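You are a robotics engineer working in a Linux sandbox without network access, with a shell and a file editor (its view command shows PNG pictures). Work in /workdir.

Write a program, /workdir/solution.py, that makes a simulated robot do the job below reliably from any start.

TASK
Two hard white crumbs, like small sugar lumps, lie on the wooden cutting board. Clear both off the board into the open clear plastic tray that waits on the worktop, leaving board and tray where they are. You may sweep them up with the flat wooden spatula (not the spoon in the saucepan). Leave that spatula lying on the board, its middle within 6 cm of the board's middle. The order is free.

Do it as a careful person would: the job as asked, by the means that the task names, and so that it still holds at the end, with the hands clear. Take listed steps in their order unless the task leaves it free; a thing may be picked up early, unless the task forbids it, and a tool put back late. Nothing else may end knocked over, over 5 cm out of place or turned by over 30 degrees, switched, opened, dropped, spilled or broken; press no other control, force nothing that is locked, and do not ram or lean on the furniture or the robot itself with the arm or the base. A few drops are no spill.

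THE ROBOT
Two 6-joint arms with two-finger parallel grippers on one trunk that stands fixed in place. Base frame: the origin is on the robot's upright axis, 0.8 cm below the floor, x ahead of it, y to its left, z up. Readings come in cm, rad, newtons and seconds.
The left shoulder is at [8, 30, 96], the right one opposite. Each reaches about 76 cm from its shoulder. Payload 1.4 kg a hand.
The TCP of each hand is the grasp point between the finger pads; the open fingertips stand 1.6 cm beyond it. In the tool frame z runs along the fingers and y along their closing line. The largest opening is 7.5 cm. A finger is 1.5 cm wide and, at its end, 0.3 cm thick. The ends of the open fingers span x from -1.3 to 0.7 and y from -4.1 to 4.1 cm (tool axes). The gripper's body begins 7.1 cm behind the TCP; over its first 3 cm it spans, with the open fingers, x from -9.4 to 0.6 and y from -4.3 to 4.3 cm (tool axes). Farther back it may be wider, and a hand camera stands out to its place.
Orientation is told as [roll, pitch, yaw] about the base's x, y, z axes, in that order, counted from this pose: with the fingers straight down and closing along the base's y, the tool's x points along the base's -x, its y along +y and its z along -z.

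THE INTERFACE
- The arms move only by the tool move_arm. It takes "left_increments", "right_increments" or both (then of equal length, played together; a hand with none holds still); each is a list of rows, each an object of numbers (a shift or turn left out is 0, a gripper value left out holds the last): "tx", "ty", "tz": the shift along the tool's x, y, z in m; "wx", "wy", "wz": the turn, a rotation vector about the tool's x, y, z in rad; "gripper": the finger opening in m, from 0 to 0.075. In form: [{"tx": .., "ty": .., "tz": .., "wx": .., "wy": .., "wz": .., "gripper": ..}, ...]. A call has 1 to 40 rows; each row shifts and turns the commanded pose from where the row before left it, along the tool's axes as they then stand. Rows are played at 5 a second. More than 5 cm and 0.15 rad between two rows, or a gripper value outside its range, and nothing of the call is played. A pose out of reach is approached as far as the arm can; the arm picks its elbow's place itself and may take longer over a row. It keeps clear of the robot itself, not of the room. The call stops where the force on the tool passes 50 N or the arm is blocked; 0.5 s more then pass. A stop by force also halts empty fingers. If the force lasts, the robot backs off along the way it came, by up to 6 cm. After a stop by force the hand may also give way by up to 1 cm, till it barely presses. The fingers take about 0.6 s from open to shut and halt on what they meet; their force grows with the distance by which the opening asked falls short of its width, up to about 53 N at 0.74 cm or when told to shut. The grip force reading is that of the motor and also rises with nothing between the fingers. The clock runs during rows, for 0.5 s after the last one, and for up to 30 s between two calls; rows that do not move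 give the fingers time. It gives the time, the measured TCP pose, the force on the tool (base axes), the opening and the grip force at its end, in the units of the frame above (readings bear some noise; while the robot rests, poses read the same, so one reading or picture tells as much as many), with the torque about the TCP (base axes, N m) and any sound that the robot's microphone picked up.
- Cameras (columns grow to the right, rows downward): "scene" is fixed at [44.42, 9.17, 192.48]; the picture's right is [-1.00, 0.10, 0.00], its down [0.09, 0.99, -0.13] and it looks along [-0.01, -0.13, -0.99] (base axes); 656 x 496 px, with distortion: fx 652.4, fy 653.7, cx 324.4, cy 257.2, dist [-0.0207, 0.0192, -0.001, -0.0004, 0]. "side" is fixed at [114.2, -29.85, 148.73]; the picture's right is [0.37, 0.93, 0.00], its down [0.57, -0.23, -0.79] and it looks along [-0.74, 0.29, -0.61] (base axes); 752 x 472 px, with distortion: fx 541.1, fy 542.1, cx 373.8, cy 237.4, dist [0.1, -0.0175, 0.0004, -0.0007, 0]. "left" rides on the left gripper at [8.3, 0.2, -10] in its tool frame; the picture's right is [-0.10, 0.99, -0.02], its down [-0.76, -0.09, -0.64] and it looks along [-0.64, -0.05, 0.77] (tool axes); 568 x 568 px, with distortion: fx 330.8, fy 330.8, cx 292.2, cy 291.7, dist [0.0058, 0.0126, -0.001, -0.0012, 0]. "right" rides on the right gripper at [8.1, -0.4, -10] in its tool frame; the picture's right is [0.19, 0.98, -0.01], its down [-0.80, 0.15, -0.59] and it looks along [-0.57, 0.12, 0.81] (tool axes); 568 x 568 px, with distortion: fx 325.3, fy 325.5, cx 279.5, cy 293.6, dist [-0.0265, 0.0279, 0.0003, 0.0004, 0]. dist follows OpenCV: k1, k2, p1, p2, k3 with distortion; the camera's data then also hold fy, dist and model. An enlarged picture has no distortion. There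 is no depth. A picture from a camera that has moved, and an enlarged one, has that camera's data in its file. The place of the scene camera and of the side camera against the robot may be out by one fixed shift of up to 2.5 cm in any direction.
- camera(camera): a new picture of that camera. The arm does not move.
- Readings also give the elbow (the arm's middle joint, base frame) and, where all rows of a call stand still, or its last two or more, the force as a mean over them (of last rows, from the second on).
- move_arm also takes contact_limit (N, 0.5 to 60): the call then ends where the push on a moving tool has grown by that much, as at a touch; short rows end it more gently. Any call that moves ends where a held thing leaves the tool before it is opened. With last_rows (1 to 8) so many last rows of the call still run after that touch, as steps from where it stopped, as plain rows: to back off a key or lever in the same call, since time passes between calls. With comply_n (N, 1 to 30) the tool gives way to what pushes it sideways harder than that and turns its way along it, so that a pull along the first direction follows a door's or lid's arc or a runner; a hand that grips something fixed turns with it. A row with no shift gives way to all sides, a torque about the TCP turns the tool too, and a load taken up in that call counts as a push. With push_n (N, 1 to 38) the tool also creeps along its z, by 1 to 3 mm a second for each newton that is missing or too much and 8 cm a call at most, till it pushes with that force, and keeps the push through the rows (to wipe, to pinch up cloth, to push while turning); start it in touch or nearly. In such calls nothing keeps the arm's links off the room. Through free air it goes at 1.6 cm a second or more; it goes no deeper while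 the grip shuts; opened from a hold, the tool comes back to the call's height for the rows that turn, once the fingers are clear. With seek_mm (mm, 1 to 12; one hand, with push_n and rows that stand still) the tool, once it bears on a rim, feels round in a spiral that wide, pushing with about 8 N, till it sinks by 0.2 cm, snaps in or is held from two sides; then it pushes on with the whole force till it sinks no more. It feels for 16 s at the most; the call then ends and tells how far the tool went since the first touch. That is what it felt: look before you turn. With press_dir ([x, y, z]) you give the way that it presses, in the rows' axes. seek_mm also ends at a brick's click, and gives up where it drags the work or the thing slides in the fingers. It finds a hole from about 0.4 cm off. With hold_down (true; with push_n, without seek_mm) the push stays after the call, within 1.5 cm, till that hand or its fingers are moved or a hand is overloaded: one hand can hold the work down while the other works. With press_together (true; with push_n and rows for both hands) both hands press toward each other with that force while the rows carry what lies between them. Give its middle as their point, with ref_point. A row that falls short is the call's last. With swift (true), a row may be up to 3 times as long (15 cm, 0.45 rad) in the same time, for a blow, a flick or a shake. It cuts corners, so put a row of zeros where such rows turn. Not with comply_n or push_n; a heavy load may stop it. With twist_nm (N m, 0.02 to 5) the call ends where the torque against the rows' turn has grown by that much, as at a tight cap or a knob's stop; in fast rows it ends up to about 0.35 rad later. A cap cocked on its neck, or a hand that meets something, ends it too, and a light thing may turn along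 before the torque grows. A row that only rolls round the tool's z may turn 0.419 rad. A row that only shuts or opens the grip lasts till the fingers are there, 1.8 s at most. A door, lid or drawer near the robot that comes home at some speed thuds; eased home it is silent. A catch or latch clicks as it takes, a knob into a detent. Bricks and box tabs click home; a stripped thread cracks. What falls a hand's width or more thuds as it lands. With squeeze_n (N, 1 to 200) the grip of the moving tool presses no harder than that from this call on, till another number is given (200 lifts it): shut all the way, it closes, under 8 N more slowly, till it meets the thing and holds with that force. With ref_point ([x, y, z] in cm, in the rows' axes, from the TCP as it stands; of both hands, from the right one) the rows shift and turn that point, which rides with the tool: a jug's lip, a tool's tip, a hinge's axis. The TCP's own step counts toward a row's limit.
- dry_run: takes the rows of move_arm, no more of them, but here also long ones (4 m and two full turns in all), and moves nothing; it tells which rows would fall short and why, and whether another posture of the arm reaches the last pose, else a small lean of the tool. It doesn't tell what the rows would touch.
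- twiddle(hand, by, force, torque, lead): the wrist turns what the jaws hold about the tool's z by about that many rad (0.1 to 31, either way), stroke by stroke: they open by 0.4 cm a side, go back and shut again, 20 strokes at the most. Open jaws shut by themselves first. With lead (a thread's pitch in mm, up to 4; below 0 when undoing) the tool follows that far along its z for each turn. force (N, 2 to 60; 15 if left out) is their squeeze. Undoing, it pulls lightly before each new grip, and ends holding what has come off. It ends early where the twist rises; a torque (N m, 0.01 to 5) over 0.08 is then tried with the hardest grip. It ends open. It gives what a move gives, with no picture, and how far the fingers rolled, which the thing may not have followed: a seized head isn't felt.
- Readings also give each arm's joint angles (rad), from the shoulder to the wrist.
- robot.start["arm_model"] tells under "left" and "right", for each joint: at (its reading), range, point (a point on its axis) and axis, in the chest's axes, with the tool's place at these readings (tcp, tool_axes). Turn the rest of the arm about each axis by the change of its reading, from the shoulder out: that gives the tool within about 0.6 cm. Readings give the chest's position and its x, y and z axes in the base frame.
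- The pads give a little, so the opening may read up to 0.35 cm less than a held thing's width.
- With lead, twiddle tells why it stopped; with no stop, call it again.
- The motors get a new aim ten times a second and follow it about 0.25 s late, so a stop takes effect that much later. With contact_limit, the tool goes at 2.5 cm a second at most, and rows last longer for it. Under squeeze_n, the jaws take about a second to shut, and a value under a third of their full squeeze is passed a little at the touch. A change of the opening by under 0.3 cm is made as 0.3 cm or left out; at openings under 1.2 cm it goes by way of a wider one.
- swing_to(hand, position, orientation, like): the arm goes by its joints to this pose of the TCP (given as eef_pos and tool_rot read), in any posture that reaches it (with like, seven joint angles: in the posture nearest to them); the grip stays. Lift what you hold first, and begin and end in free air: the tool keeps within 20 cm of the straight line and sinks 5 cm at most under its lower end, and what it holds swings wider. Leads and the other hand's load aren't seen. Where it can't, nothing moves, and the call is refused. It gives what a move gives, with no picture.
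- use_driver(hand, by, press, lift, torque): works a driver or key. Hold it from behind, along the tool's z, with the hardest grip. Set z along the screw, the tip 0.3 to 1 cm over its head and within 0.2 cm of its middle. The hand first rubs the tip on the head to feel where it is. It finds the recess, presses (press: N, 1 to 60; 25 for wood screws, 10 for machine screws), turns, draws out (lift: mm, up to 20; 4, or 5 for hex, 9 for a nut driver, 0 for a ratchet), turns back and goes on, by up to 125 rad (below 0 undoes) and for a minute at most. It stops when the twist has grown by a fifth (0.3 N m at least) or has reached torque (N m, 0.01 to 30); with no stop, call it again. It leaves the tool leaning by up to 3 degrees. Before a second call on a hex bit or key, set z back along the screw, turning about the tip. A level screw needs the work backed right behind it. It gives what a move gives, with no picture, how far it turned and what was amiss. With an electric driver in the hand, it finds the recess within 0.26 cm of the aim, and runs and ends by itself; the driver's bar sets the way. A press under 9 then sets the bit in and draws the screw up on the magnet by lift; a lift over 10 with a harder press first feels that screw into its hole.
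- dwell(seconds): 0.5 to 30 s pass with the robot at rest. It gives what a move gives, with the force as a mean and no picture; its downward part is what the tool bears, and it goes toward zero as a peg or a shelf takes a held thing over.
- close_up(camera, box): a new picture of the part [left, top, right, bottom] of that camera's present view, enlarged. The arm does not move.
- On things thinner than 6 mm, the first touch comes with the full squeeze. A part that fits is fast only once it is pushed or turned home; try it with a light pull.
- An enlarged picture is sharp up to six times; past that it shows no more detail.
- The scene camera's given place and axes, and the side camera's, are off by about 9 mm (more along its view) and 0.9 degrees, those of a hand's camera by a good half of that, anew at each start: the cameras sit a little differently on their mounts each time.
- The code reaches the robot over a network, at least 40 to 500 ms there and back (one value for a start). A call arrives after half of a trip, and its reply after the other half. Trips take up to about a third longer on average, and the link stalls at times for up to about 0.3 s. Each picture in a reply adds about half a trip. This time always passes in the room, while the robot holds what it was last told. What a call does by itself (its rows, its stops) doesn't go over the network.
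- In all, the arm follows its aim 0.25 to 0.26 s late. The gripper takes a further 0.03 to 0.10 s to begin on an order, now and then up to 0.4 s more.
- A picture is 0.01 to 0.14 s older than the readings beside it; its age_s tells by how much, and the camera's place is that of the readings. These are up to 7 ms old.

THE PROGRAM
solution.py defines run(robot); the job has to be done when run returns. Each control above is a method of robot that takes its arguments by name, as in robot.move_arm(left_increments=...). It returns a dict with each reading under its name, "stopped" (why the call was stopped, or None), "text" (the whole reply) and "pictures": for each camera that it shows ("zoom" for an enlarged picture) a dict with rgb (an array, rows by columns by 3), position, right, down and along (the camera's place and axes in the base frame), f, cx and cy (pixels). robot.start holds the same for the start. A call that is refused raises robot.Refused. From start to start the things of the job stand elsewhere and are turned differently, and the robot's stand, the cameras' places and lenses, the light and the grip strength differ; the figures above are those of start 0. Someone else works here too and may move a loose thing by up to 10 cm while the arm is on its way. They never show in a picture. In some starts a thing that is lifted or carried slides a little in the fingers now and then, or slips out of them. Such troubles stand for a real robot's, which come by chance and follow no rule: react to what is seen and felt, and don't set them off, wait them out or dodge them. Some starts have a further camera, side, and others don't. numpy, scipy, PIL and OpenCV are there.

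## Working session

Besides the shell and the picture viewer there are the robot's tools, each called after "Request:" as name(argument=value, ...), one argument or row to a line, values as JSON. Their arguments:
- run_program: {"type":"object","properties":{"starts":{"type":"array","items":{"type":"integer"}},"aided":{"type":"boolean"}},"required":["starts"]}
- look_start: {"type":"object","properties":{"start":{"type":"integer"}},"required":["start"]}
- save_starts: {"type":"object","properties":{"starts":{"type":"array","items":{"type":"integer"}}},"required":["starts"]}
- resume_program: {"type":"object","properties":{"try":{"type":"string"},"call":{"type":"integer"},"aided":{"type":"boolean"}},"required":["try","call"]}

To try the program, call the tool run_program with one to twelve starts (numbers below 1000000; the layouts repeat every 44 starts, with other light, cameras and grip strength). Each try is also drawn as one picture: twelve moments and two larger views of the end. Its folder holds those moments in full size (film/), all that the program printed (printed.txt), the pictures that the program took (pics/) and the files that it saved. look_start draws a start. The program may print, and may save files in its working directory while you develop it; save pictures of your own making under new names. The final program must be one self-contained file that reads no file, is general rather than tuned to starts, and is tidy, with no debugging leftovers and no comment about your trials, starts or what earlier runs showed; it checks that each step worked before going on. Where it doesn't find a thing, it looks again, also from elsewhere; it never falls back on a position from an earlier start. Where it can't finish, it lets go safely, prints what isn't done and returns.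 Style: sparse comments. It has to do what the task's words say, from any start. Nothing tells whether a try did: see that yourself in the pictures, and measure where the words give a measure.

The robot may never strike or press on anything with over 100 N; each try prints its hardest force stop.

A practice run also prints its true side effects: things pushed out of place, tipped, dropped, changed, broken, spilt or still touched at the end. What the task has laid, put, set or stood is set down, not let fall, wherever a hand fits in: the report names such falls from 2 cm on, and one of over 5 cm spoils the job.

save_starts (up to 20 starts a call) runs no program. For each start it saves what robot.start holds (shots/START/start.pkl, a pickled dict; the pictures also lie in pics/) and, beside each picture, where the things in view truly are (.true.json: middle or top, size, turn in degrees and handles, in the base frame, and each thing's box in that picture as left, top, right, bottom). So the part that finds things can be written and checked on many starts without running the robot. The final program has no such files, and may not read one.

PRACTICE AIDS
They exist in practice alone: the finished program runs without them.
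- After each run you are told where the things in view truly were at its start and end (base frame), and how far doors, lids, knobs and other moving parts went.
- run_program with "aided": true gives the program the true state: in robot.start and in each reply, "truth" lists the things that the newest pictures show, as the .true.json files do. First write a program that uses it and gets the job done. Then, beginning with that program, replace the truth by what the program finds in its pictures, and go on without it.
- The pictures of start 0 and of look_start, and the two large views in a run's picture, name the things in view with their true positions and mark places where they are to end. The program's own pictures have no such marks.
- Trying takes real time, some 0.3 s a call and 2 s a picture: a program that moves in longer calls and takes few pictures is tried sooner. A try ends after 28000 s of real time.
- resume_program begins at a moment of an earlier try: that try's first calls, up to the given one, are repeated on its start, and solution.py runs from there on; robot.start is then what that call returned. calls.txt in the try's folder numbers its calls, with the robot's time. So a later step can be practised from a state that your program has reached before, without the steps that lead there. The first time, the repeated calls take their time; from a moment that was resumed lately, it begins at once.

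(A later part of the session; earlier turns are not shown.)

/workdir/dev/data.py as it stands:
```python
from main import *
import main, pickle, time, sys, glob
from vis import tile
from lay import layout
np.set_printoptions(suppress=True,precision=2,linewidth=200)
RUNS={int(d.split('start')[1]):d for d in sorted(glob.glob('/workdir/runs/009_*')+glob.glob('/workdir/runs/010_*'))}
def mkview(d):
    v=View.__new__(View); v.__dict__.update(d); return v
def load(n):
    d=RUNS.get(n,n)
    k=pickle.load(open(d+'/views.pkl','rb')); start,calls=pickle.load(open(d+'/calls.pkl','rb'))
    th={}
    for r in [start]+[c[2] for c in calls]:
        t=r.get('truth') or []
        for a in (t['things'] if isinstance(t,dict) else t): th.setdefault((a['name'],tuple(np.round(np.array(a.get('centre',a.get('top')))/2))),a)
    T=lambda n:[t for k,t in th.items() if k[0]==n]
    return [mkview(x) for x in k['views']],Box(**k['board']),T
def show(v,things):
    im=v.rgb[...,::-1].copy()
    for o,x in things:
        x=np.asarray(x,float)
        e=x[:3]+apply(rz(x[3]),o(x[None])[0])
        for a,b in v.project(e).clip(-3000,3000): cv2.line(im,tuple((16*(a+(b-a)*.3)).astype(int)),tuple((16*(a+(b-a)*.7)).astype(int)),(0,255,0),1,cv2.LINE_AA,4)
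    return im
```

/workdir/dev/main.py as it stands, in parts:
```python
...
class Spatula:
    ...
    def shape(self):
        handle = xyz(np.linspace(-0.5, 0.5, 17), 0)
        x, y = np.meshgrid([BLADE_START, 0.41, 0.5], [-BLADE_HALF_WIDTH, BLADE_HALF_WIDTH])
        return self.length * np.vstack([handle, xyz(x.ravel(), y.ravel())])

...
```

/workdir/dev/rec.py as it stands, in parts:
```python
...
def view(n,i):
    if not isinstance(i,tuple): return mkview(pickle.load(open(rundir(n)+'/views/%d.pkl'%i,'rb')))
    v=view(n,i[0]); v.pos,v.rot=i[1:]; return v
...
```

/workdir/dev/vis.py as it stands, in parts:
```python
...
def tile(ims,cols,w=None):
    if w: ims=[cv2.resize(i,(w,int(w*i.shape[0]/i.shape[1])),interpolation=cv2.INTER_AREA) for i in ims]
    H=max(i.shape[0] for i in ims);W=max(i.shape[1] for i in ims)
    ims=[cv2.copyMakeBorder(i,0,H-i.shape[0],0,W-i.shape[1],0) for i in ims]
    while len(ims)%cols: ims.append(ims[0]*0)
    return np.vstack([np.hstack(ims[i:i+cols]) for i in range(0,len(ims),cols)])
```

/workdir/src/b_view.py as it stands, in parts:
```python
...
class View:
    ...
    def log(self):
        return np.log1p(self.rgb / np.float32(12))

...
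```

Request:
run_program(
  starts=[222,223,225,229],
)

```text
start 222: the program ran to its end; ended at 774 s after 314 calls; force stops 0; side effects: none; picture: runs/014_start222/film.png
truly, at the start (base frame, cm): sugar cube middle [80.8, 19.0, 95.7], turned -101.0 degrees; food box middle [72.3, 38.9, 96.1], turned 27.0 degrees; sugar cube middle [70.7, 20.9, 95.7], turned -101.0 degrees; wooden spatula middle [46.9, 6.2, 93.5], turned -82.0 degrees; board top [73.6, 8.9, 95.2], turned -101.0 degrees; front right ring knob middle [47.8, 47.7, 94.7], turned to 0.0 degrees (shut 0.0, open 160.0); small burner cap middle [46.6, 62.3, 95.4], turned -84.0 degrees; small burner crown middle [46.6, 62.3, 94.5], turned -84.0 degrees; front left ring knob middle [53.8, 48.3, 94.7], turned to 0.0 degrees (shut 0.0, open 160.0); utensil drawer middle [50.8, 46.4, 79.1], slid to 0.0 (shut 0.0, open 39.1); back left ring knob middle [59.6, 48.9, 94.7], turned to 0.0 degrees (shut 0.0, open 160.0); narrow pan support middle [58.4, 64.6, 95.3], turned -84.0 degrees; wooden spoon middle [44.2, 81.6, 106.5], turned 57.0 degrees; cloth drawer middle [54.6, 8.3, 79.0], slid to 0.0 (shut 0.0, open 39.1); back right ring knob middle [65.3, 49.5, 94.7], turned to 0.0 degrees (shut 0.0, open 160.0); black saucepan middle [45.6, 79.5, 104.9], turned -80.0 degrees
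truly, at the end (base frame, cm): sugar cube middle [71.5, 26.7, 93.7], turned -16.0 degrees; food box middle [72.3, 38.9, 96.1], turned 27.0 degrees; sugar cube middle [75.4, 42.3, 94.1], turned -72.0 degrees; wooden spatula middle [72.5, 9.5, 95.7], turned 20.0 degrees; board top [73.6, 8.9, 95.2], turned -101.0 degrees; front right ring knob middle [47.8, 47.7, 94.7], turned to 0.0 degrees (shut 0.0, open 160.0); small burner cap middle [46.6, 62.3, 95.4], turned -84.0 degrees; small burner crown middle [46.6, 62.3, 94.5], turned -84.0 degrees; front left ring knob middle [53.8, 48.3, 94.7], turned to 0.0 degrees (shut 0.0, open 160.0); back left ring knob middle [59.6, 48.9, 94.7], turned to 0.0 degrees (shut 0.0, open 160.0)
truly, parts that move: front right ring knob turns from 0 (shut) to 160 (open) degrees: 0 at the start, 0 to 0 on the way, 0 at the end; front left ring knob turns from 0 (shut) to 160 (open) degrees: 0 at the start, 0 to 0 on the way, 0 at the end; utensil drawer slides from 0 (shut) to 391 (open) mm: 0 at the start, 0 to 0 on the way, 0 at the end; back left ring knob turns from 0 (shut) to 160 (open) degrees: 0 at the start, 0 to 0 on the way, 0 at the end; cloth drawer slides from 0 (shut) to 391 (open) mm: 0 at the start, 0 to 0 on the way, 0 at the end; back right ring knob turns from 0 (shut) to 160 (open) degrees: 0 at the start, 0 to 0 on the way, 0 at the end; lighter button slides from 0 (shut) to 4 (open) mm: -0 at the start, -0 to -0 on the way, -0 at the end; dial turns from 0 (shut) to 355 (open) degrees: 0 at the start, 0 to 0 on the way, 0 at the end

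start 223: the program ran to its end; ended at 335 s after 141 calls; force stops 0; side effects: none; picture: runs/014_start223/film.png
truly, at the start (base frame, cm): sugar cube middle [17.3, 89.2, 96.4], turned -1.0 degrees; food box middle [-2.1, 76.5, 96.5], turned 95.0 degrees; sugar cube middle [17.1, 78.8, 96.4], turned -1.0 degrees; wooden spatula middle [30.9, 54.9, 94.0], turned -21.0 degrees; board top [28.6, 83.7, 95.7], turned -1.0 degrees; cloth drawer middle [25.3, 67.8, 79.4], slid to 0.0 (shut 0.0, open 39.6)
truly, at the end (base frame, cm): sugar cube middle [-2.1, 73.1, 94.7], turned 179.0 degrees; food box middle [-2.1, 76.5, 96.5], turned 95.0 degrees; sugar cube middle [0.7, 74.9, 94.7], turned 179.0 degrees; wooden spatula middle [29.3, 82.9, 96.3], turned 35.0 degrees; board top [28.6, 83.7, 95.7], turned -1.0 degrees
truly, parts that move: cloth drawer slides from 0 (shut) to 396 (open) mm: 0 at the start, 0 to 0 on the way, 0 at the end; front right ring knob turns from 0 (shut) to 160 (open) degrees: 0 at the start, 0 to 0 on the way, 0 at the end; front left ring knob turns from 0 (shut) to 160 (open) degrees: 0 at the start, 0 to 0 on the way, 0 at the end; back left ring knob turns from 0 (shut) to 160 (open) degrees: 0 at the start, 0 to 0 on the way, 0 at the end; back right ring knob turns from 0 (shut) to 160 (open) degrees: 0 at the start, 0 to 0 on the way, 0 at the end; utensil drawer slides from 0 (shut) to 396 (open) mm: 0 at the start, 0 to 0 on the way, 0 at the end; dial turns from 0 (shut) to 355 (open) degrees: 0 at the start, 0 to 0 on the way, 0 at the end; lighter button slides from 0 (shut) to 4 (open) mm: -0 at the start, -0 to -0 on the way, -0 at the end

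start 225: the program ran to its end; ended at 1513 s after 1024 calls; force stops 0; side effects: wooden spatula is still touched; picture: runs/014_start225/film.png
truly, at the start (base frame, cm): sugar cube middle [77.4, -14.8, 98.5], turned -106.0 degrees; food box middle [62.2, 2.6, 98.7], turned 6.0 degrees; sugar cube middle [67.2, -11.9, 98.5], turned -106.0 degrees; wooden spatula middle [39.1, -13.5, 96.1], turned -73.0 degrees; board top [69.1, -24.6, 97.8], turned -106.0 degrees; small burner cap middle [51.9, 33.7, 98.1], turned -90.0 degrees; small burner crown middle [51.9, 33.7, 97.2], turned -90.0 degrees; front right ring knob middle [51.7, 18.6, 97.4], turned to 0.0 degrees (shut 0.0, open 160.0); front left ring knob middle [57.9, 18.6, 97.4], turned to 0.0 degrees (shut 0.0, open 160.0); wooden spoon middle [51.4, 53.8, 109.6], turned 52.0 degrees; narrow pan support middle [64.3, 34.9, 98.0], turned -90.0 degrees; utensil drawer middle [54.7, 16.9, 81.2], slid to 0.0 (shut 0.0, open 40.4); back left ring knob middle [64.0, 18.6, 97.4], turned to 0.0 degrees (shut 0.0, open 160.0); black saucepan middle [52.7, 51.5, 107.9], turned -86.0 degrees; large burner crown middle [52.0, 60.8, 97.2], turned -90.0 degrees; cutlery drawer middle [54.6, 54.3, 81.2], slid to 0.0 (shut 0.0, open 40.4)
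truly, at the end (base frame, cm): sugar cube middle [77.4, -14.8, 98.5], turned -106.0 degrees; food box middle [62.3, 2.8, 98.7], turned 5.0 degrees; sugar cube middle [66.4, -14.6, 98.5], turned -110.0 degrees; wooden spatula middle [27.8, -47.8, 120.9], turned 143.0 degrees; board top [69.1, -24.6, 97.8], turned -106.0 degrees; small burner cap middle [51.9, 33.7, 98.1], turned -90.0 degrees; small burner crown middle [51.9, 33.7, 97.2], turned -90.0 degrees; front right ring knob middle [51.7, 18.6, 97.4], turned to 0.0 degrees (shut 0.0, open 160.0); wooden spoon middle [51.4, 53.8, 109.6], turned 52.0 degrees; front left ring knob middle [57.9, 18.6, 97.4], turned to 0.0 degrees (shut 0.0, open 160.0); black saucepan middle [52.7, 51.5, 107.9], turned -86.0 degrees; narrow pan support middle [64.3, 34.9, 98.0], turned -90.0 degrees; back left ring knob middle [64.0, 18.6, 97.4], turned to 0.0 degrees (shut 0.0, open 160.0)
truly, parts that move: front right ring knob turns from 0 (shut) to 160 (open) degrees: 0 at the start, 0 to 0 on the way, 0 at the end; front left ring knob turns from 0 (shut) to 160 (open) degrees: 0 at the start, 0 to 0 on the way, 0 at the end; utensil drawer slides from 0 (shut) to 404 (open) mm: 0 at the start, 0 to 0 on the way, 0 at the end; back left ring knob turns from 0 (shut) to 160 (open) degrees: 0 at the start, 0 to 0 on the way, 0 at the end; cutlery drawer slides from 0 (shut) to 404 (open) mm: 0 at the start, 0 to 0 on the way, 0 at the end; cloth drawer slides from 0 (shut) to 404 (open) mm: 0 at the start, 0 to 0 on the way, 0 at the end; back right ring knob turns from 0 (shut) to 160 (open) degrees: 0 at the start, 0 to 0 on the way, 0 at the end; lighter button slides from 0 (shut) to 4 (open) mm: -0 at the start, -0 to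 -0 on the way, -0 at the end

start 229: the program ran to its end; ended at 512 s after 223 calls; force stops 0; side effects: none; picture: runs/014_start229/film.png
truly, at the start (base frame, cm): sugar cube middle [77.1, -1.2, 98.6], turned -101.0 degrees; food box middle [78.1, 21.9, 98.9], turned 13.0 degrees; sugar cube middle [66.8, 0.8, 98.6], turned -101.0 degrees; wooden spatula middle [51.8, 1.9, 96.3], turned 99.0 degrees; board top [69.8, -11.5, 98.0], turned -101.0 degrees; small burner cap middle [58.8, 49.1, 98.2], turned -96.0 degrees; front right ring knob middle [56.9, 34.2, 97.6], turned to 0.0 degrees (shut 0.0, open 160.0); small burner crown middle [58.8, 49.1, 97.3], turned -96.0 degrees; cloth drawer middle [55.6, -6.8, 81.5], slid to 0.0 (shut 0.0, open 40.0); front left ring knob middle [63.1, 33.5, 97.6], turned to 0.0 degrees (shut 0.0, open 160.0); utensil drawer middle [59.7, 32.2, 81.5], slid to 0.0 (shut 0.0, open 40.0); wooden board middle [69.8, -11.5, 96.8], turned -101.0 degrees; wooden spoon middle [60.3, 69.0, 109.6], turned 46.0 degrees
truly, at the end (base frame, cm): sugar cube middle [62.8, -22.8, 98.6], turned -124.0 degrees; food box middle [78.1, 21.9, 98.9], turned 13.0 degrees; sugar cube middle [62.7, -7.1, 98.6], turned -138.0 degrees; wooden spatula middle [68.0, -10.5, 98.6], turned 30.0 degrees; board top [69.9, -11.5, 98.0], turned -101.0 degrees; front right ring knob middle [56.9, 34.2, 97.6], turned to 0.0 degrees (shut 0.0, open 160.0); small burner cap middle [58.8, 49.1, 98.2], turned -96.0 degrees; small burner crown middle [58.8, 49.1, 97.3], turned -96.0 degrees
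truly, parts that move: front right ring knob turns from 0 (shut) to 160 (open) degrees: 0 at the start, 0 to 0 on the way, 0 at the end; cloth drawer slides from 0 (shut) to 400 (open) mm: 0 at the start, 0 to 0 on the way, 0 at the end; front left ring knob turns from 0 (shut) to 160 (open) degrees: 0 at the start, 0 to 0 on the way, 0 at the end; utensil drawer slides from 0 (shut) to 400 (open) mm: 0 at the start, 0 to 0 on the way, 0 at the end; dial turns from 0 (shut) to 355 (open) degrees: 0 at the start, 0 to 0 on the way, 0 at the end; back left ring knob turns from 0 (shut) to 160 (open) degrees: 0 at the start, 0 to 0 on the way, 0 at the end; back right ring knob turns from 0 (shut) to 160 (open) degrees: 0 at the start, 0 to 0 on the way, 0 at the end; spice drawer slides from 0 (shut) to 400 (open) mm: 0 at the start, 0 to 0 on the way, 0 at the end
```

```bash
cd /workdir; cat > dev/lg <<'E'
#!/bin/sh
# lg START : the steps of the newest try
d=$(ls -d /workdir/runs/*_start$1 | tail -1)
grep -v -e '^    #' -e ' view[0-9]' -e '^   lower' -e guess_ $d/log.txt | sed -e 's/  */ /g' -e 's/\[ /[/g' -e 's/ \]/]/g' | cut -c1-${2:-170}
E
chmod +x dev/lg; dev/lg 222
```

```text
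OBSERVE #4 [] t7
 find_board Box([75.24 9.66 95.84] 131 [33.88 22.14] h2.1)
 find_board Box([74.23 8.77 95.05] 79 [32.83 23.14] h2.1)
 find_tray [0.51, 0.28, 0.31]Box([73.11 38.66 99.05] 27 [16.19 8.99] h6.1)
 find_tray [0.51, 0.30, 0.32, 0.51]Box([73.1 38.71 99.09] 27 [16.23 8.96] h6.2)
 find_spatula [0.63, 0.51, 0.45, 0.43, 0.50, 0.46]Spat([47.34 6.42 93.26] -84 p0.00 L30.3)
 find_spatula [0.65, 0.66, 0.49, 0.37, 0.27, 0.51, 0.46]Spat([47.56 6.39 93.46] -83 p0.00 L30.3)
 find_crumbs [Box([71.55 20.87 96.09] -11 [1.66 1.66] h1.0), Box([81.59 18.87 96.15] -10 [1.65 1.65] h1.1)]
PICK_SPATULA #51 [Plan(left 14.3 [46.13 18.16 94.51] tilt 0.60)] t190
 fit_spatula [0.41, Spat([47.36 6.39 93.46] -83 p0.00 L30.3)]
SWEEP #61 [Plan(left 3.5 [48.47 30.86 99.79] tilt 0.97), Box([71.55 20.87 96.09] -11 [1.66 1.66] h1.0)] t217
 find_crumbs [Box([67.28 15.81 96.16] 60 [1.69 1.69] h1.1), Box([81.58 18.86 96.17] -11 [1.64 1.64] h1.1)]
SWEEP #80 [Plan(left 8.1 [54.78 5.14 99.89] tilt 1.06), Box([81.58 18.86 96.17] -11 [1.64 1.64] h1.1)] t260
 find_crumbs [Box([67.24 15.89 96.15] 38 [1.63 1.63] h1.1), Box([72.35 26.69 94.34] -1 [1.34 1.34] h1.4)]
LAY_SPATULA #102 [Plan(left 7.5 [59.11 12.39 96.65] tilt 0.60)] t321
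OBSERVE #109 [] t336
 find_tray [0.50, 0.39, 0.35, 0.50]Box([72.98 38.58 99.56] 27 [16.13 8.87] h6.6)
 find_spatula [0.60, 0.52, 0.46, 0.47, 0.40, 0.60, 0.48]Spat([71.52 8.58 95.62] -18 p0.00 L30.3)
 find_crumbs [Box([72.43 26.71 94.22] -4 [1.34 1.34] h1.3), Box([67.23 15.84 96.13] 56 [1.62 1.62] h1.1)]
PICK_CRUMB #121 [Plan(left 1.3 [66.49 16.31 96.45] tilt 0.88), Box([67.23 15.84 96.13] 56 [1.62 1.62] h1.1)] t370
 refind_crumb [0.44, Box([65.66 16.41 96.13] 56 [1.62 1.62] h1.1)]
DROP_CRUMB #130 [Plan(left 6.5 [69.64 36.68 100.62] tilt 1.15)] t390
 fit_tray [0.34, Box([73.14 38.63 99.63] 27 [15.82 8.94] h6.7)]
OBSERVE #141 [] t408
 find_tray [0.51, 0.36, 0.36, 0.51]Box([73. 38.61 99.44] 27 [16.05 8.97] h6.5)
 find_spatula [0.60, 0.52, 0.49, 0.44, 0.47, 0.60, 0.48]Spat([71.42 8.63 95.64] -17 p0.00 L30.3)
 find_crumbs [Box([104.96 -3.2 94.34] 48 [1.15 1.15] h1.4), Box([72.42 26.7 94.24] -4 [1.35 1.35] h1.3)]
PICK_SPATULA #153 [Plan(left 30.4 [60.25 12.76 96.9] tilt 0.73)] t442
 fit_spatula [0.35, Spat([71.51 8.66 95.64] -18 p0.00 L30.3)]
LAY_SPATULA #161 [Plan(left 2.5 [61.78 5.82 96.86] tilt 0.73)] t460
OBSERVE #168 [] t476
 find_tray [0.51, 0.33, 0.31, 0.51]Box([73. 38.66 99.47] 26 [16.06 8.94] h6.6)
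 find_spatula [0.52, 0.48, 0.43, 0.41, 0.43, 0.52, 0.44]Spat([72.86 10.09 95.55] 23 p0.00 L30.2)
 find_crumbs [Box([99.36 31.88 93.93] -13 [1.05 1.05] h1.0), Box([72.41 26.7 94.24] -8 [1.35 1.35] h1.3)]
PICK_SPATULA #180 [Plan(left 20.2 [61.71 5.72 96.7] tilt 0.80)] t511
 fit_spatula [0.34, Spat([72.97 10.18 95.55] 23 p0.00 L30.2)]
LAY_SPATULA #188 [Plan(left 2.7 [61.3 6.09 96.74] tilt 0.80)] t530
OBSERVE #197 [] t548
 find_tray [0.50, 0.37, 0.36, 0.50]Box([73. 38.62 99.49] 27 [16.06 8.89] h6.6)
 find_spatula [0.55, 0.46, 0.39, 0.45, 0.46, 0.55, 0.47]Spat([72.9 9.47 95.75] 19 p0.00 L30.4)
 find_crumbs [Box([99.41 31.81 93.87] -12 [1.15 1.15] h1.0), Box([72.42 26.72 94.27] -3 [1.34 1.34] h1.4)]
PICK_SPATULA #209 [Plan(left 20.8 [61.41 5.84 96.9] tilt 0.80)] t584
 fit_spatula [0.33, Spat([72.82 9.37 95.75] 19 p0.00 L30.4)]
LAY_SPATULA #218 [Plan(left 2.8 [61.44 5.66 96.74] tilt 0.80)] t603
OBSERVE #225 [] t616
 find_tray [0.49, 0.36, 0.37, 0.49]Box([72.96 38.6 99.46] 27 [16.16 8.89] h6.5)
 find_spatula [0.48, 0.47, 0.40, 0.39, 0.44, 0.52, 0.46]Spat([72.46 10.14 95.44] 24 p0.00 L31.2)
 find_crumbs [Box([99.53 31.71 93.84] -11 [1.04 1.04] h0.9), Box([72.42 26.68 94.22] -6 [1.35 1.35] h1.3)]
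PICK_SPATULA #237 [Plan(left 27.4 [64.41 7.1 96.6] tilt 0.82)] t650
 fit_spatula [0.35, Spat([72.28 9.83 95.44] 23 p0.00 L31.2)]
LAY_SPATULA #248 [Plan(left 4.3 [63.66 7.45 96.77] tilt 0.82)] t676
OBSERVE #256 [] t693
 find_tray [0.50, 0.39, 0.37, 0.50]Box([73.02 38.61 99.37] 28 [16.09 8.96] h6.5)
 find_spatula [0.52, 0.51, 0.44, 0.45, 0.43, 0.55, 0.47]Spat([72.52 10.03 95.7] 22 p0.00 L30.5)
 find_crumbs [Box([105.08 -3.46 94.48] 49 [1.45 1.45] h1.6), Box([72.43 26.69 94.2] -6 [1.36 1.36] h1.3)]
PICK_SPATULA #268 [Plan(left 20.2 [61.16 5.93 96.85] tilt 0.80)] t729
 fit_spatula [0.35, Spat([72.51 9.78 95.7] 21 p0.00 L30.5)]
LAY_SPATULA #277 [Plan(left 2.6 [61.46 5.71 96.74] tilt 0.80)] t749
OBSERVE #285 [] t763
 find_tray [0.48, 0.41, 0.33, 0.47]Box([72.99 38.59 99.45] 27 [16.15 8.92] h6.5)
 find_spatula [0.53, 0.49, 0.45, 0.44, 0.42, 0.54, 0.46]Spat([73.03 9.65 95.65] 21 p0.00 L30.4)
 find_crumbs [Box([105.42 -2.93 94.4] 57 [1.24 1.24] h1.5), Box([72.42 26.69 94.2] -7 [1.36 1.36] h1.3)]
PICK_SPATULA #297 [Plan(left 22.2 [61.66 5.74 96.79] tilt 0.80)] t801
 fit_spatula [0.35, Spat([72.96 9.62 95.65] 21 p0.00 L30.4)]
LAY_SPATULA #306 [Plan(left 2.6 [61.66 5.33 96.74] tilt 0.80)] t822
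END real time 839 cpu 138 rss 505 calls 314 views 89
```

```bash
cd /workdir; dev/lg 229; dev/lg 225 | head -24;  dev/lg 225 | tail -3
```

```text
OBSERVE #4 [] t7
 find_board Box([69.21 -2.38 97.45] 44 [30.39 20.94] h2.2)
 find_board Box([68.18 -11.01 98.19] 79 [33.18 21.69] h2.1)
 find_tray [0.42, 0.29, 0.31]Box([77.89 22. 102.25] 12 [16.93 9.37] h6.2)
 find_tray [0.38, 0.29, 0.29, 0.38]Box([77.65 21.95 102.29] 13 [16.61 9.23] h6.2)
 find_spatula [0.68, 0.50, 0.30, 0.50, 0.46, 0.43]Spat([51.5 1.99 96.59] 99 p0.00 L31.1)
 find_spatula [0.69, 0.69, 0.42, 0.48, 0.39, 0.49, 0.49]Spat([51.5 1.99 96.58] 99 p0.00 L31.1)
 find_crumbs [Box([76.76 -0.95 99.32] -10 [1.58 1.58] h1.1), Box([66.46 1.06 99.32] -10 [1.58 1.58] h1.1)]
PICK_SPATULA #48 [Plan(right 15.1 [52.82 -8.23 97.78] tilt 0.64)] t173
 fit_spatula [0.41, Spat([51.5 2.28 96.58] 99 p0.00 L31.1)]
SWEEP #60 [Plan(right 7.1 [53.89 -16.44 102.58] tilt 0.97), Box([76.76 -0.95 99.32] -10 [1.58 1.58] h1.1)] t205
 find_crumbs [Box([62.58 5.79 99.28] -23 [1.64 1.64] h1.1), Box([61.27 3.03 99.29] -12 [1.6 1.6] h1.1)]
SWEEP #87 [Plan(right 12.7 [43.13 -19.51 102.98] tilt 0.69), Box([62.58 5.79 99.28] -23 [1.64 1.64] h1.1)] t256
 find_crumbs [Box([60.32 -7.3 99.19] 43 [1.59 1.59] h1.0), Box([67.02 -17.3 99.3] 7 [1.57 1.57] h1.1)]
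LAY_SPATULA #116 [Plan(right 2.3 [58.49 -15.11 99.94] tilt 0.64)] t306
OBSERVE #124 [] t322
 find_tray [0.35, 0.33, 0.28, 0.35]Box([77.83 22.12 102.25] 12 [16.74 9.47] h6.2)
 find_spatula [0.54, 0.48, 0.46, 0.43, 0.46, 0.55, 0.44]Spat([67.45 -10.54 98.82] 29 p0.00 L31.1)
 find_crumbs [Box([67.02 -17.29 99.25] 14 [1.66 1.66] h1.1), Box([60.37 -7.18 99.33] 52 [1.63 1.63] h1.1)]
PICK_CRUMB #136 [Plan(right 2.2 [66.19 -17.54 99.61] tilt 0.86), Box([67.02 -17.29 99.25] 14 [1.66 1.66] h1.1)] t354
 refind_crumb [0.39, Box([67.09 -17.25 99.25] 15 [1.66 1.66] h1.1)]
SET_CRUMB_DOWN #145 [Plan(right 8.8 [61.52 -21.95 99.62] tilt 0.86)] t373
OBSERVE #153 [] t387
 find_tray [0.34, 0.30, 0.31, 0.34]Box([77.81 21.83 102.35] 10 [16.72 9.37] h6.3)
 find_spatula [0.54, 0.49, 0.47, 0.46, 0.41, 0.53, 0.43]Spat([67.47 -10.51 98.83] 29 p0.00 L31.1)
 find_crumbs [Box([60.37 -7.25 99.29] 40 [1.68 1.68] h1.1), Box([62.3 -22.5 99.36] 53 [1.59 1.59] h1.2)]
PICK_CRUMB #165 [Plan(right 1.6 [59.81 -7.85 99.66] tilt 0.80), Box([60.37 -7.25 99.29] 40 [1.68 1.68] h1.1)] t416
 refind_crumb [0.40, Box([59.51 -8.32 99.29] 41 [1.68 1.68] h1.1)]
Looking again: the fingers missed.
OBSERVE #175 [] t435
 find_tray [0.35, 0.31, 0.34, 0.35]Box([77.79 21.87 102.33] 10 [16.75 9.35] h6.3)
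 find_spatula [0.56, 0.51, 0.44, 0.43, 0.39, 0.56, 0.47]Spat([67.5 -10.51 98.86] 29 p0.00 L31.2)
 find_crumbs [Box([60.4 -7.29 99.26] 38 [1.67 1.67] h1.1), Box([62.25 -22.57 99.26] 52 [1.65 1.65] h1.1)]
PICK_CRUMB #187 [Plan(right 1.6 [59.83 -7.91 99.65] tilt 0.82), Box([60.4 -7.29 99.26] 38 [1.67 1.67] h1.1)] t467
 refind_crumb [0.39, Box([59.71 -8.09 99.26] 38 [1.67 1.67] h1.1)]
SET_CRUMB_DOWN #197 [Plan(right 9.9 [60.66 -8.16 99.64] tilt 0.83)] t488
OBSERVE #204 [] t501
 find_tray [0.34, 0.31, 0.35, 0.34]Box([88.96 -15.76 100.71] 79 [15.69 8.83] h4.7)
 find_tray [0.34, 0.31, 0.27, 0.39]Box([89.99 -16.2 99.72] 84 [16.11 8.32] h3.7)
 find_spatula [0.56, 0.51, 0.45, 0.42, 0.38, 0.56, 0.45]Spat([67.48 -10.5 98.79] 29 p0.00 L31.1)
 find_crumbs [Box([62.3 -22.57 99.25] -31 [1.63 1.63] h1.1), Box([62.28 -6.86 99.29] 43 [1.61 1.61] h1.1)]
END real time 558 cpu 96 rss 445 calls 223 views 62
OBSERVE #4 [] t5
 find_board Box([74.17 -16.4 98.61] 3 [34.48 21.09] h2.1)
 find_board Box([70.79 -23.59 97.95] 75 [33.94 23.41] h2.2)
 find_tray [0.64, 0.33, 0.32]Box([63.44 3.41 102.02] 5 [16.82 9.58] h6.3)
 find_tray [0.64, 0.31, 0.34, 0.63]Box([63.45 3.33 102.08] 6 [16.86 9.37] h6.3)
 find_spatula [0.61, 0.27, 0.26, 0.04, 0.45, 0.44]Spat([40.52 -12.77 96.2] -73 p0.00 L31.5)
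 find_spatula [0.48, 0.48, 0.27, 0.24, 0.28, 0.38, 0.44]Spat([40.56 -12.77 96.18] -73 p0.00 L31.4)
 find_crumbs [Box([78.95 -13.72 99.11] -14 [1.78 1.78] h1.2), Box([68.74 -10.96 99.06] 71 [1.81 1.81] h1.1)]
PICK_SPATULA #52 [Plan(right 15.1 [42.22 -18.67 97.26] tilt 0.76)] t190
 fit_spatula [0.31, Spat([39.87 -12.86 96.18] -73 p0.00 L31.4)]
SWEEP #62 [Plan(right 10.0 [50.51 -23.56 100.8] tilt 0.99), Box([78.95 -13.72 99.11] -14 [1.78 1.78] h1.2)] t216
 find_crumbs [Box([68.66 -10.91 98.85] -18 [1.77 1.77] h0.9), Box([78.97 -13.67 99.21] -13 [1.72 1.72] h1.3)]
SWEEP #90 [Plan(right 3.7 [48.83 -13.05 101.11] tilt 0.68), Box([68.66 -10.91 98.85] -18 [1.77 1.77] h0.9)] t265
 find_crumbs [Box([68.66 -10.9 98.86] -16 [1.77 1.77] h0.9), Box([78.97 -13.72 99.17] -15 [1.76 1.76] h1.2)]
SWEEP #108 [Plan(right 3.9 [48.76 -13.39 101.11] tilt 0.68), Box([68.66 -10.9 98.86] -16 [1.77 1.77] h0.9)] t299
 find_crumbs [Box([68.65 -10.9 98.83] -15 [1.78 1.78] h0.9), Box([78.96 -13.65 99.15] -13 [1.72 1.72] h1.2)]
SWEEP #127 [Plan(right 3.7 [48.81 -13.13 101.11] tilt 0.68), Box([68.65 -10.9 98.83] -15 [1.78 1.78] h0.9)] t334
 find_crumbs [Box([68.67 -10.91 98.92] -14 [1.77 1.77] h1.0), Box([78.97 -13.71 99.18] -16 [1.75 1.75] h1.2)]
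SWEEP #145 [Plan(right 4.0 [48.82 -13.12 101.11] tilt 0.68), Box([68.67 -10.91 98.92] -14 [1.77 1.77] h1.0)] t372
 find_crumbs [Box([78.92 -13.64 99.17] -14 [1.7 1.7] h1.2), Box([68.73 -10.93 99.16] -15 [1.77 1.77] h1.2)]
SWEEP #164 [Plan(right 9.6 [49.07 -28.76 100.97] tilt 0.82), Box([78.92 -13.64 99.17] -14 [1.7 1.7] h1.2)] t404
 find_crumbs [Box([68.67 -10.91 98.85] -14 [1.77 1.77] h0.9), Box([78.98 -13.72 99.31] 73 [1.77 1.77] h1.4)]
SWEEP #193 [Plan(right 3.9 [48.29 -15.06 101.11] tilt 0.68), Box([68.67 -10.91 98.85] -14 [1.77 1.77] h0.9)] t450
 find_crumbs [Box([68.68 -10.91 99.08] -12 [1.75 1.75] h1.1), Box([78.94 -13.69 99.11] 73 [1.76 1.76] h1.2)]
SWEEP #993 [Plan(right 9.9 [49.09 -28.72 101.01] tilt 0.78), Box([78.97 -13.71 99.18] -14 [1.77 1.77] h1.2)] t2169
 find_crumbs [Box([78.99 -13.75 99.33] 71 [1.79 1.79] h1.4), Box([67.95 -13.69 99.05] 69 [1.78 1.78] h1.1)]
END real time 2254 cpu 225 rss 581 calls 1024 views 214
```

View /workdir/runs/014_start225/film.png

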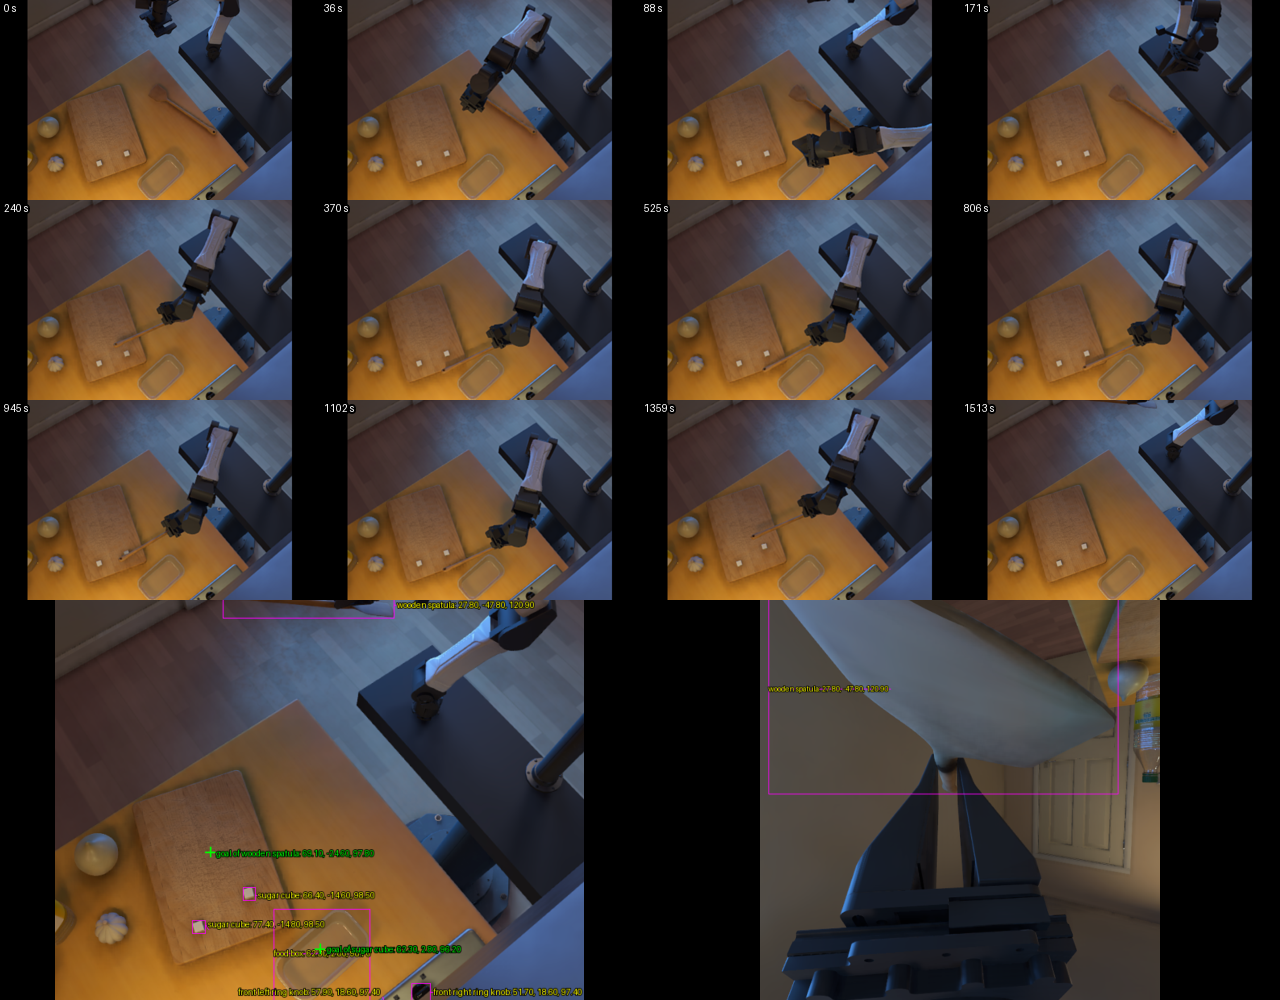

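```bash
cd /workdir; awk '/PICK_SPATULA #52/,/SWEEP #108/' runs/014_start225/log.txt | sed -e 's/  */ /g' | cut -c1-150
```

```text
PICK_SPATULA #52 [Plan(right 15.1 [ 42.22 -18.67 97.26] tilt 0.76)] t190
 #53 170s r [ 33.04 -16.66 118.35] dp [-0.02 -0.07 -0.08] dq [-0.3 -0.1 0.1 0. -0.5 -0.1] F [1.1, 0.8, 2.7] gap 3.23 
 #54 174s r [ 42.07 -18.79 101.11] dp [-0.15 -0.11 0.35] dq [ 0.1 -0.6 -0.1 0.3 0.5 -0. ] F [-0.2, -0.2, 1.2] gap 3.23 
 #55 view21 right False 0 play 0.0 noise 0.50 z 97.95
 fit_spatula [0.31, Spat([ 39.87 -12.86 96.18] -73 p0.00 L31.4)]
 lower #55 [[ 41.53 -18.76 97.26], ndarray, 1.30] t206
 #56 176s r [ 41.76 -18.81 98.55] dp [ 0.12 -0.13 -0.28] dq [ 0. 0.7 -0.5 0.3 0.5 -0.1] F [5.2, -0.5, 1.8] gap 3.23 
 #57 177s r [ 41.5 -18.83 97.95] dp [ 0.06 -0.16 -0.24] dq [-0. 0.7 -0.6 0.6 0.5 -0.1] F [4.4, -0.3, 1.6] gap 3.23 
 #58 178s r [ 41.53 -18.76 97.46] dp [ 0.04 -0.1 -0.22] dq [ 0.1 0.5 -0.3 0.3 0.5 -0.2] F [0.8, 0.0, 0.3] gap 3.23 
 #59 178s r [ 41.58 -18.75 97.23] dp [ 0.08 -0.06 0.05] dq [ 0.1 0.4 -0.8 0.6 0.5 -0.1] F [7.0, -1.1, 3.2] gap 3.23 
 #60 179s r [ 41.58 -18.82 97.23] dp [ 0.11 -0.09 0.55] dq [-0. -0.2 -1. 0.8 0.4 -0. ] F [4.2, -1.4, 5.6] gap 3.23 
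 #61 182s r [ 41.44 -18.79 97.01] dp [-0.04 -0.07 0.33] dq [ 0. -0.3 -0.5 0.5 0.4 0.2] F [2.0, -0.6, 1.7] gap 1.05 
 #62 184s r [ 41.28 -18.84 101.27] dp [-0.15 -0.05 -0.24] dq [-0.1 -0.1 0.7 -0.2 0. 0. ] F [-2.4, 0.7, -2.3] gap 1.05 
SWEEP #62 [Plan(right 10.0 [ 50.51 -23.56 100.8 ] tilt 0.99), Box([ 78.95 -13.72 99.11] -14 [1.78 1.78] h1.2)] t216
 #64 195s r [ 62.6 -6.72 103.12] dp [-0.08 -0.25 -1.19] dq [-0.2 1.1 -0.6 1.6 -0.2 -0.5] F [5.2, 1.9, 1.3] gap 1.05 
 #65 view22 right False 0 play 0.0 noise 0.50 z 97.95
 lower #65 [[ 62.68 -6.47 100.8 ], ndarray, int] t230
 #66 196s r [ 62.7 -6.46 102.56] dp [-0.03 -0.16 -0.59] dq [-0.2 0.8 -1.1 1.7 -0.2 -0.4] F [4.4, 1.0, 2.3] gap 1.05 
 #67 197s r [ 62.61 -6.49 101.46] dp [-0.09 -0.13 -0.81] dq [-0.1 0.9 -0.8 1.6 -0.1 -0.4] F [6.5, 1.8, 1.0] gap 1.05 
 #68 198s r [ 62.56 -6.51 101.09] dp [-0.18 -0.13 -0.68] dq [-0.1 0.6 -0.7 1.7 -0.1 -0.4] F [4.2, 0.8, 1.9] gap 1.05 
 #69 199s r [ 62.75 -6.54 100.88] dp [-0.05 -0.16 -0.38] dq [-0.2 0.4 -0.6 1.1 -0.2 -0.4] F [7.9, 2.7, 2.8] gap 1.05 
 #70 200s r [ 62.61 -6.49 100.4 ] dp [-0.11 -0.13 -0.69] dq [-0.1 0.6 -0.5 1.2 -0.1 -0.4] F [3.9, 0.6, 1.0] gap 1.05 
 #71 201s r [ 61.71 -7.49 100.13] dp [-0.17 0.11 -1.26] dq [ 0.2 1. -0.1 0.9 0.2 -0. ] F [11.0, 4.4, 1.9] gap 1.05 
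 #72 202s r [ 61.05 -8.88 100.84] dp [-0.01 0.11 -1.12] dq [ 0.2 1.2 -0.5 1. 0.4 0.1] F [7.2, 1.8, 1.4] gap 1.05 
 #73 203s r [ 60.1 -10.11 100.7 ] dp [ 0.02 0.1 -1.12] dq [ 0.2 1.3 -0.7 1.1 0.3 0.1] F [5.3, 1.7, 1.1] gap 1.05 
 #74 204s r [ 59.17 -11.31 100.72] dp [-0.01 0.12 -1.1 ] dq [ 0.2 1.2 -0.6 1.1 0.3 0.1] F [2.3, 2.2, -0.1] gap 1.05 
 #75 205s r [ 58.35 -12.59 100.91] dp [ 0.01 0.07 -0.9 ] dq [ 0.2 1.1 -0.6 1.1 0.3 -0. ] F [8.3, 2.3, 1.7] gap 1.05 
 #76 206s r [ 57.4 -13.77 100.66] dp [-0.05 0.07 -0.94] dq [ 0.2 1. -0.4 1.1 0.3 0.1] F [6.0, 2.3, -0.2] gap 1.05 
 #77 207s r [ 56.61 -15.02 100.81] dp [-0.02 0.05 -0.83] dq [ 0.2 1. -0.6 1.2 0.4 0.1] F [4.7, 0.9, 1.4] gap 1.05 
 #78 208s r [ 55.68 -16.2 100.62] dp [-0.06 0.08 -0.91] dq [ 0.2 1. -0.4 1.1 0.3 0.1] F [6.8, 2.2, 0.5] gap 1.05 
 #79 209s r [ 54.95 -17.49 100.76] dp [ 0.05 0.03 -0.85] dq [ 0.1 1.1 -0.5 1. 0.3 -0. ] F [3.5, 0.9, 0.0] gap 1.05 
 #80 210s r [ 54.03 -18.65 100.87] dp [ 0.08 0.05 -0.68] dq [ 0.1 1. -0.6 0.9 0.3 0. ] F [5.2, 0.3, 1.2] gap 1.05 
 #81 211s r [ 53.14 -19.96 100.68] dp [ 0.08 -0.03 -0.7 ] dq [ 0.1 1. -0.6 1. 0.3 -0. ] F [4.0, 1.1, 1.3] gap 1.05 
 #82 212s r [ 52.24 -21.07 100.67] dp [ 0.05 0.03 -0.73] dq [ 0.2 0.9 -0.3 0.6 0.4 0.1] F [4.5, 0.8, 0.6] gap 1.05 
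 #83 213s r [ 51.53 -22.36 100.94] dp [ 0.19 0.01 -0.49] dq [ 0.1 0.9 -0.4 0.2 0.4 0. ] F [5.0, 0.5, 0.2] gap 1.05 
 #84 214s r [ 50.72 -23.61 100.79] dp [ 0.34 -0.04 -0.4 ] dq [ 0.1 1.1 -0.7 0.2 0.4 -0. ] F [3.8, 1.6, 0.4] gap 1.05 
 #85 215s r [ 50.69 -22.96 101.32] dp [-0.15 -0.24 -0.89] dq [-0.5 0.7 0.5 0.1 -0.5 -0.6] F [-1.7, -1.3, -3.0] gap 1.05 
 #86 216s r [ 50.57 -22.98 103.69] dp [-0.12 -0.02 -1.12] dq [ 0. 0.6 1.1 -0.5 0.1 0. ] F [-0.8, 0.8, -3.3] gap 1.05 
 #87 221s r [ 64.21 -25.06 103.21] dp [-0.26 -0.29 0.13] dq [-0.4 -1. 1.4 -0.2 -0.4 0.1] F [-1.8, -0.6, -0.8] gap 1.05 
 #88 view23 right False 0 play 0.0 noise 0.50 z 97.95
 #89 view24 scene True 53 play 0.0 noise 0.54 z 97.95
 #90 view25 side True 49 play 0.0 noise 0.45 z 97.95
 find_crumbs [Box([ 68.66 -10.91 98.85] -18 [1.77 1.77] h0.9), Box([ 78.97 -13.67 99.21] -13 [1.72 1.72] h1.3)]
SWEEP #90 [Plan(right 3.7 [ 48.83 -13.05 101.11] tilt 0.68), Box([ 68.66 -10.91 98.85] -18 [1.77 1.77] h0.9)] t265
 #91 228s r [ 50.28 -5.01 104.67] dp [-0. -0.28 0.06] dq [-0.5 -0.8 1.1 -0.5 -0.8 -0.5] F [-5.5, -4.1, -4.0] gap 1.05 
 #92 view26 right False 0 play 0.0 noise 0.50 z 97.95
 lower #92 [[ 51.33 -4.14 101.11], ndarray, int] t273
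 #93 229s r [ 51.04 -4.3 102.89] dp [-0.29 -0.35 0.05] dq [-0.3 -0.4 0.2 0.8 -0.8 -0.5] F [-3.0, -3.0, -1.7] gap 1.05 
 #94 230s r [ 51.52 -3.94 101.03] dp [-0.01 -0.04 -0.92] dq [-0.3 1.2 -0.6 0.7 -0.8 -0.5] F [10.0, 7.1, 3.1] gap 1.05 
 #95 231s r [ 51.33 -4.1 100.9 ] dp [-0. 0. -1.03] dq [-0.2 1.4 -0.6 0.6 -0.9 -0.5] F [11.6, 9.4, 5.5] gap 1.05 
 #96 233s r [ 50.78 -5.14 101.21] dp [-0.2 0.27 -0.83] dq [ 0.2 1.2 -0.6 0.8 -0.6 0.1] F [7.9, 5.9, 3.7] gap 1.05 
 #97 234s r [ 50.65 -6.77 101.03] dp [-0.1 0.11 -0.81] dq [ 0.2 1. -0.2 0.5 0. 0.2] F [7.2, 5.4, 2.9] gap 1.05 
 #98 235s r [ 50.24 -7.92 101.15] dp [-0.09 0.12 -0.68] dq [ 0.2 1. -0.4 0.6 0.1 0.2] F [8.6, 8.2, 4.9] gap 1.05 
 #99 237s r [ 49.93 -9.32 101.01] dp [-0.04 -0.01 -0.68] dq [ 0. 1. -0.4 0.7 0.1 0.1] F [7.2, 6.4, 4.0] gap 1.05 
 #100 238s r [ 49.61 -10.47 101.05] dp [ 0.04 0.03 -0.64] dq [ 0. 1.2 -0.7 0.7 0.1 0.1] F [3.5, 4.0, 2.6] gap 1.05 
 #101 239s r [ 49.06 -11.78 101.07] dp [-0.1 0.01 -0.59] dq [ 0.1 0.8 -0.3 0.7 0.1 -0. ] F [5.1, 4.8, 2.7] gap 1.05 
 #102 240s r [ 48.87 -13.11 101.06] dp [-0.04 -0.04 -0.54] dq [ 0. 1. -0.5 0.8 0.1 0.1] F [5.3, 5.0, 1.8] gap 1.05 
 #103 242s r [ 49.04 -12.36 102.84] dp [-0.08 -0.3 0.19] dq [-0.4 -0.6 0.4 -0. -0.4 -0.4] F [-3.3, -3.4, -2.3] gap 1.05 
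 #104 243s r [ 48.92 -12.53 106.22] dp [-0.12 -0.18 -0.12] dq [-0.1 -0.2 0.5 0.1 0. -0.1] F [-5.2, -3.0, -4.1] gap 1.05 
 #105 247s r [ 64.15 -26.32 103.18] dp [-0.36 0.02 0.1 ] dq [ 0.2 -0.5 0.3 0.7 0.5 0.2] F [-5.6, -0.1, -2.8] gap 1.05 
 #106 view27 right False 0 play 0.0 noise 0.50 z 97.95
 #107 view28 scene True 53 play 0.0 noise 0.55 z 97.95
 #108 view29 side True 54 play 0.0 noise 0.49 z 97.95
 find_crumbs [Box([ 68.66 -10.9 98.86] -16 [1.77 1.77] h0.9), Box([ 78.97 -13.72 99.17] -15 [1.76 1.76] h1.2)]
SWEEP #108 [Plan(right 3.9 [ 48.76 -13.39 101.11] tilt 0.68), Box([ 68.66 -10.9 98.86] -16 [1.77 1.77] h0.9)] t299
```

```bash
cd /workdir/dev; cat > sv.py <<'E'
from rec import *
# sv.py START i j k ... : tile of recorded views
n=sys.argv[1]; ims=[]
for i in sys.argv[2:]:
    if ':' in i: n,i=i.split(':')
    v=view(n,int(i)); im=cv2.resize(v.rgb[...,::-1],(420,420*v.rgb.shape[0]//v.rgb.shape[1]),interpolation=cv2.INTER_AREA); im=(255*(im/255.)**.7).astype(np.uint8)
    cv2.putText(im,'%s v%s #%d'%(n[-4:],i,v.call),(5,20),0,.6,(255,255,255),2); ims.append(im)
cv2.imwrite('v.png',tile(ims,min(4,len(ims))))
E
python sv.py 225 21 22 23 24 25 26 27 30
```

```text
(no output)
```

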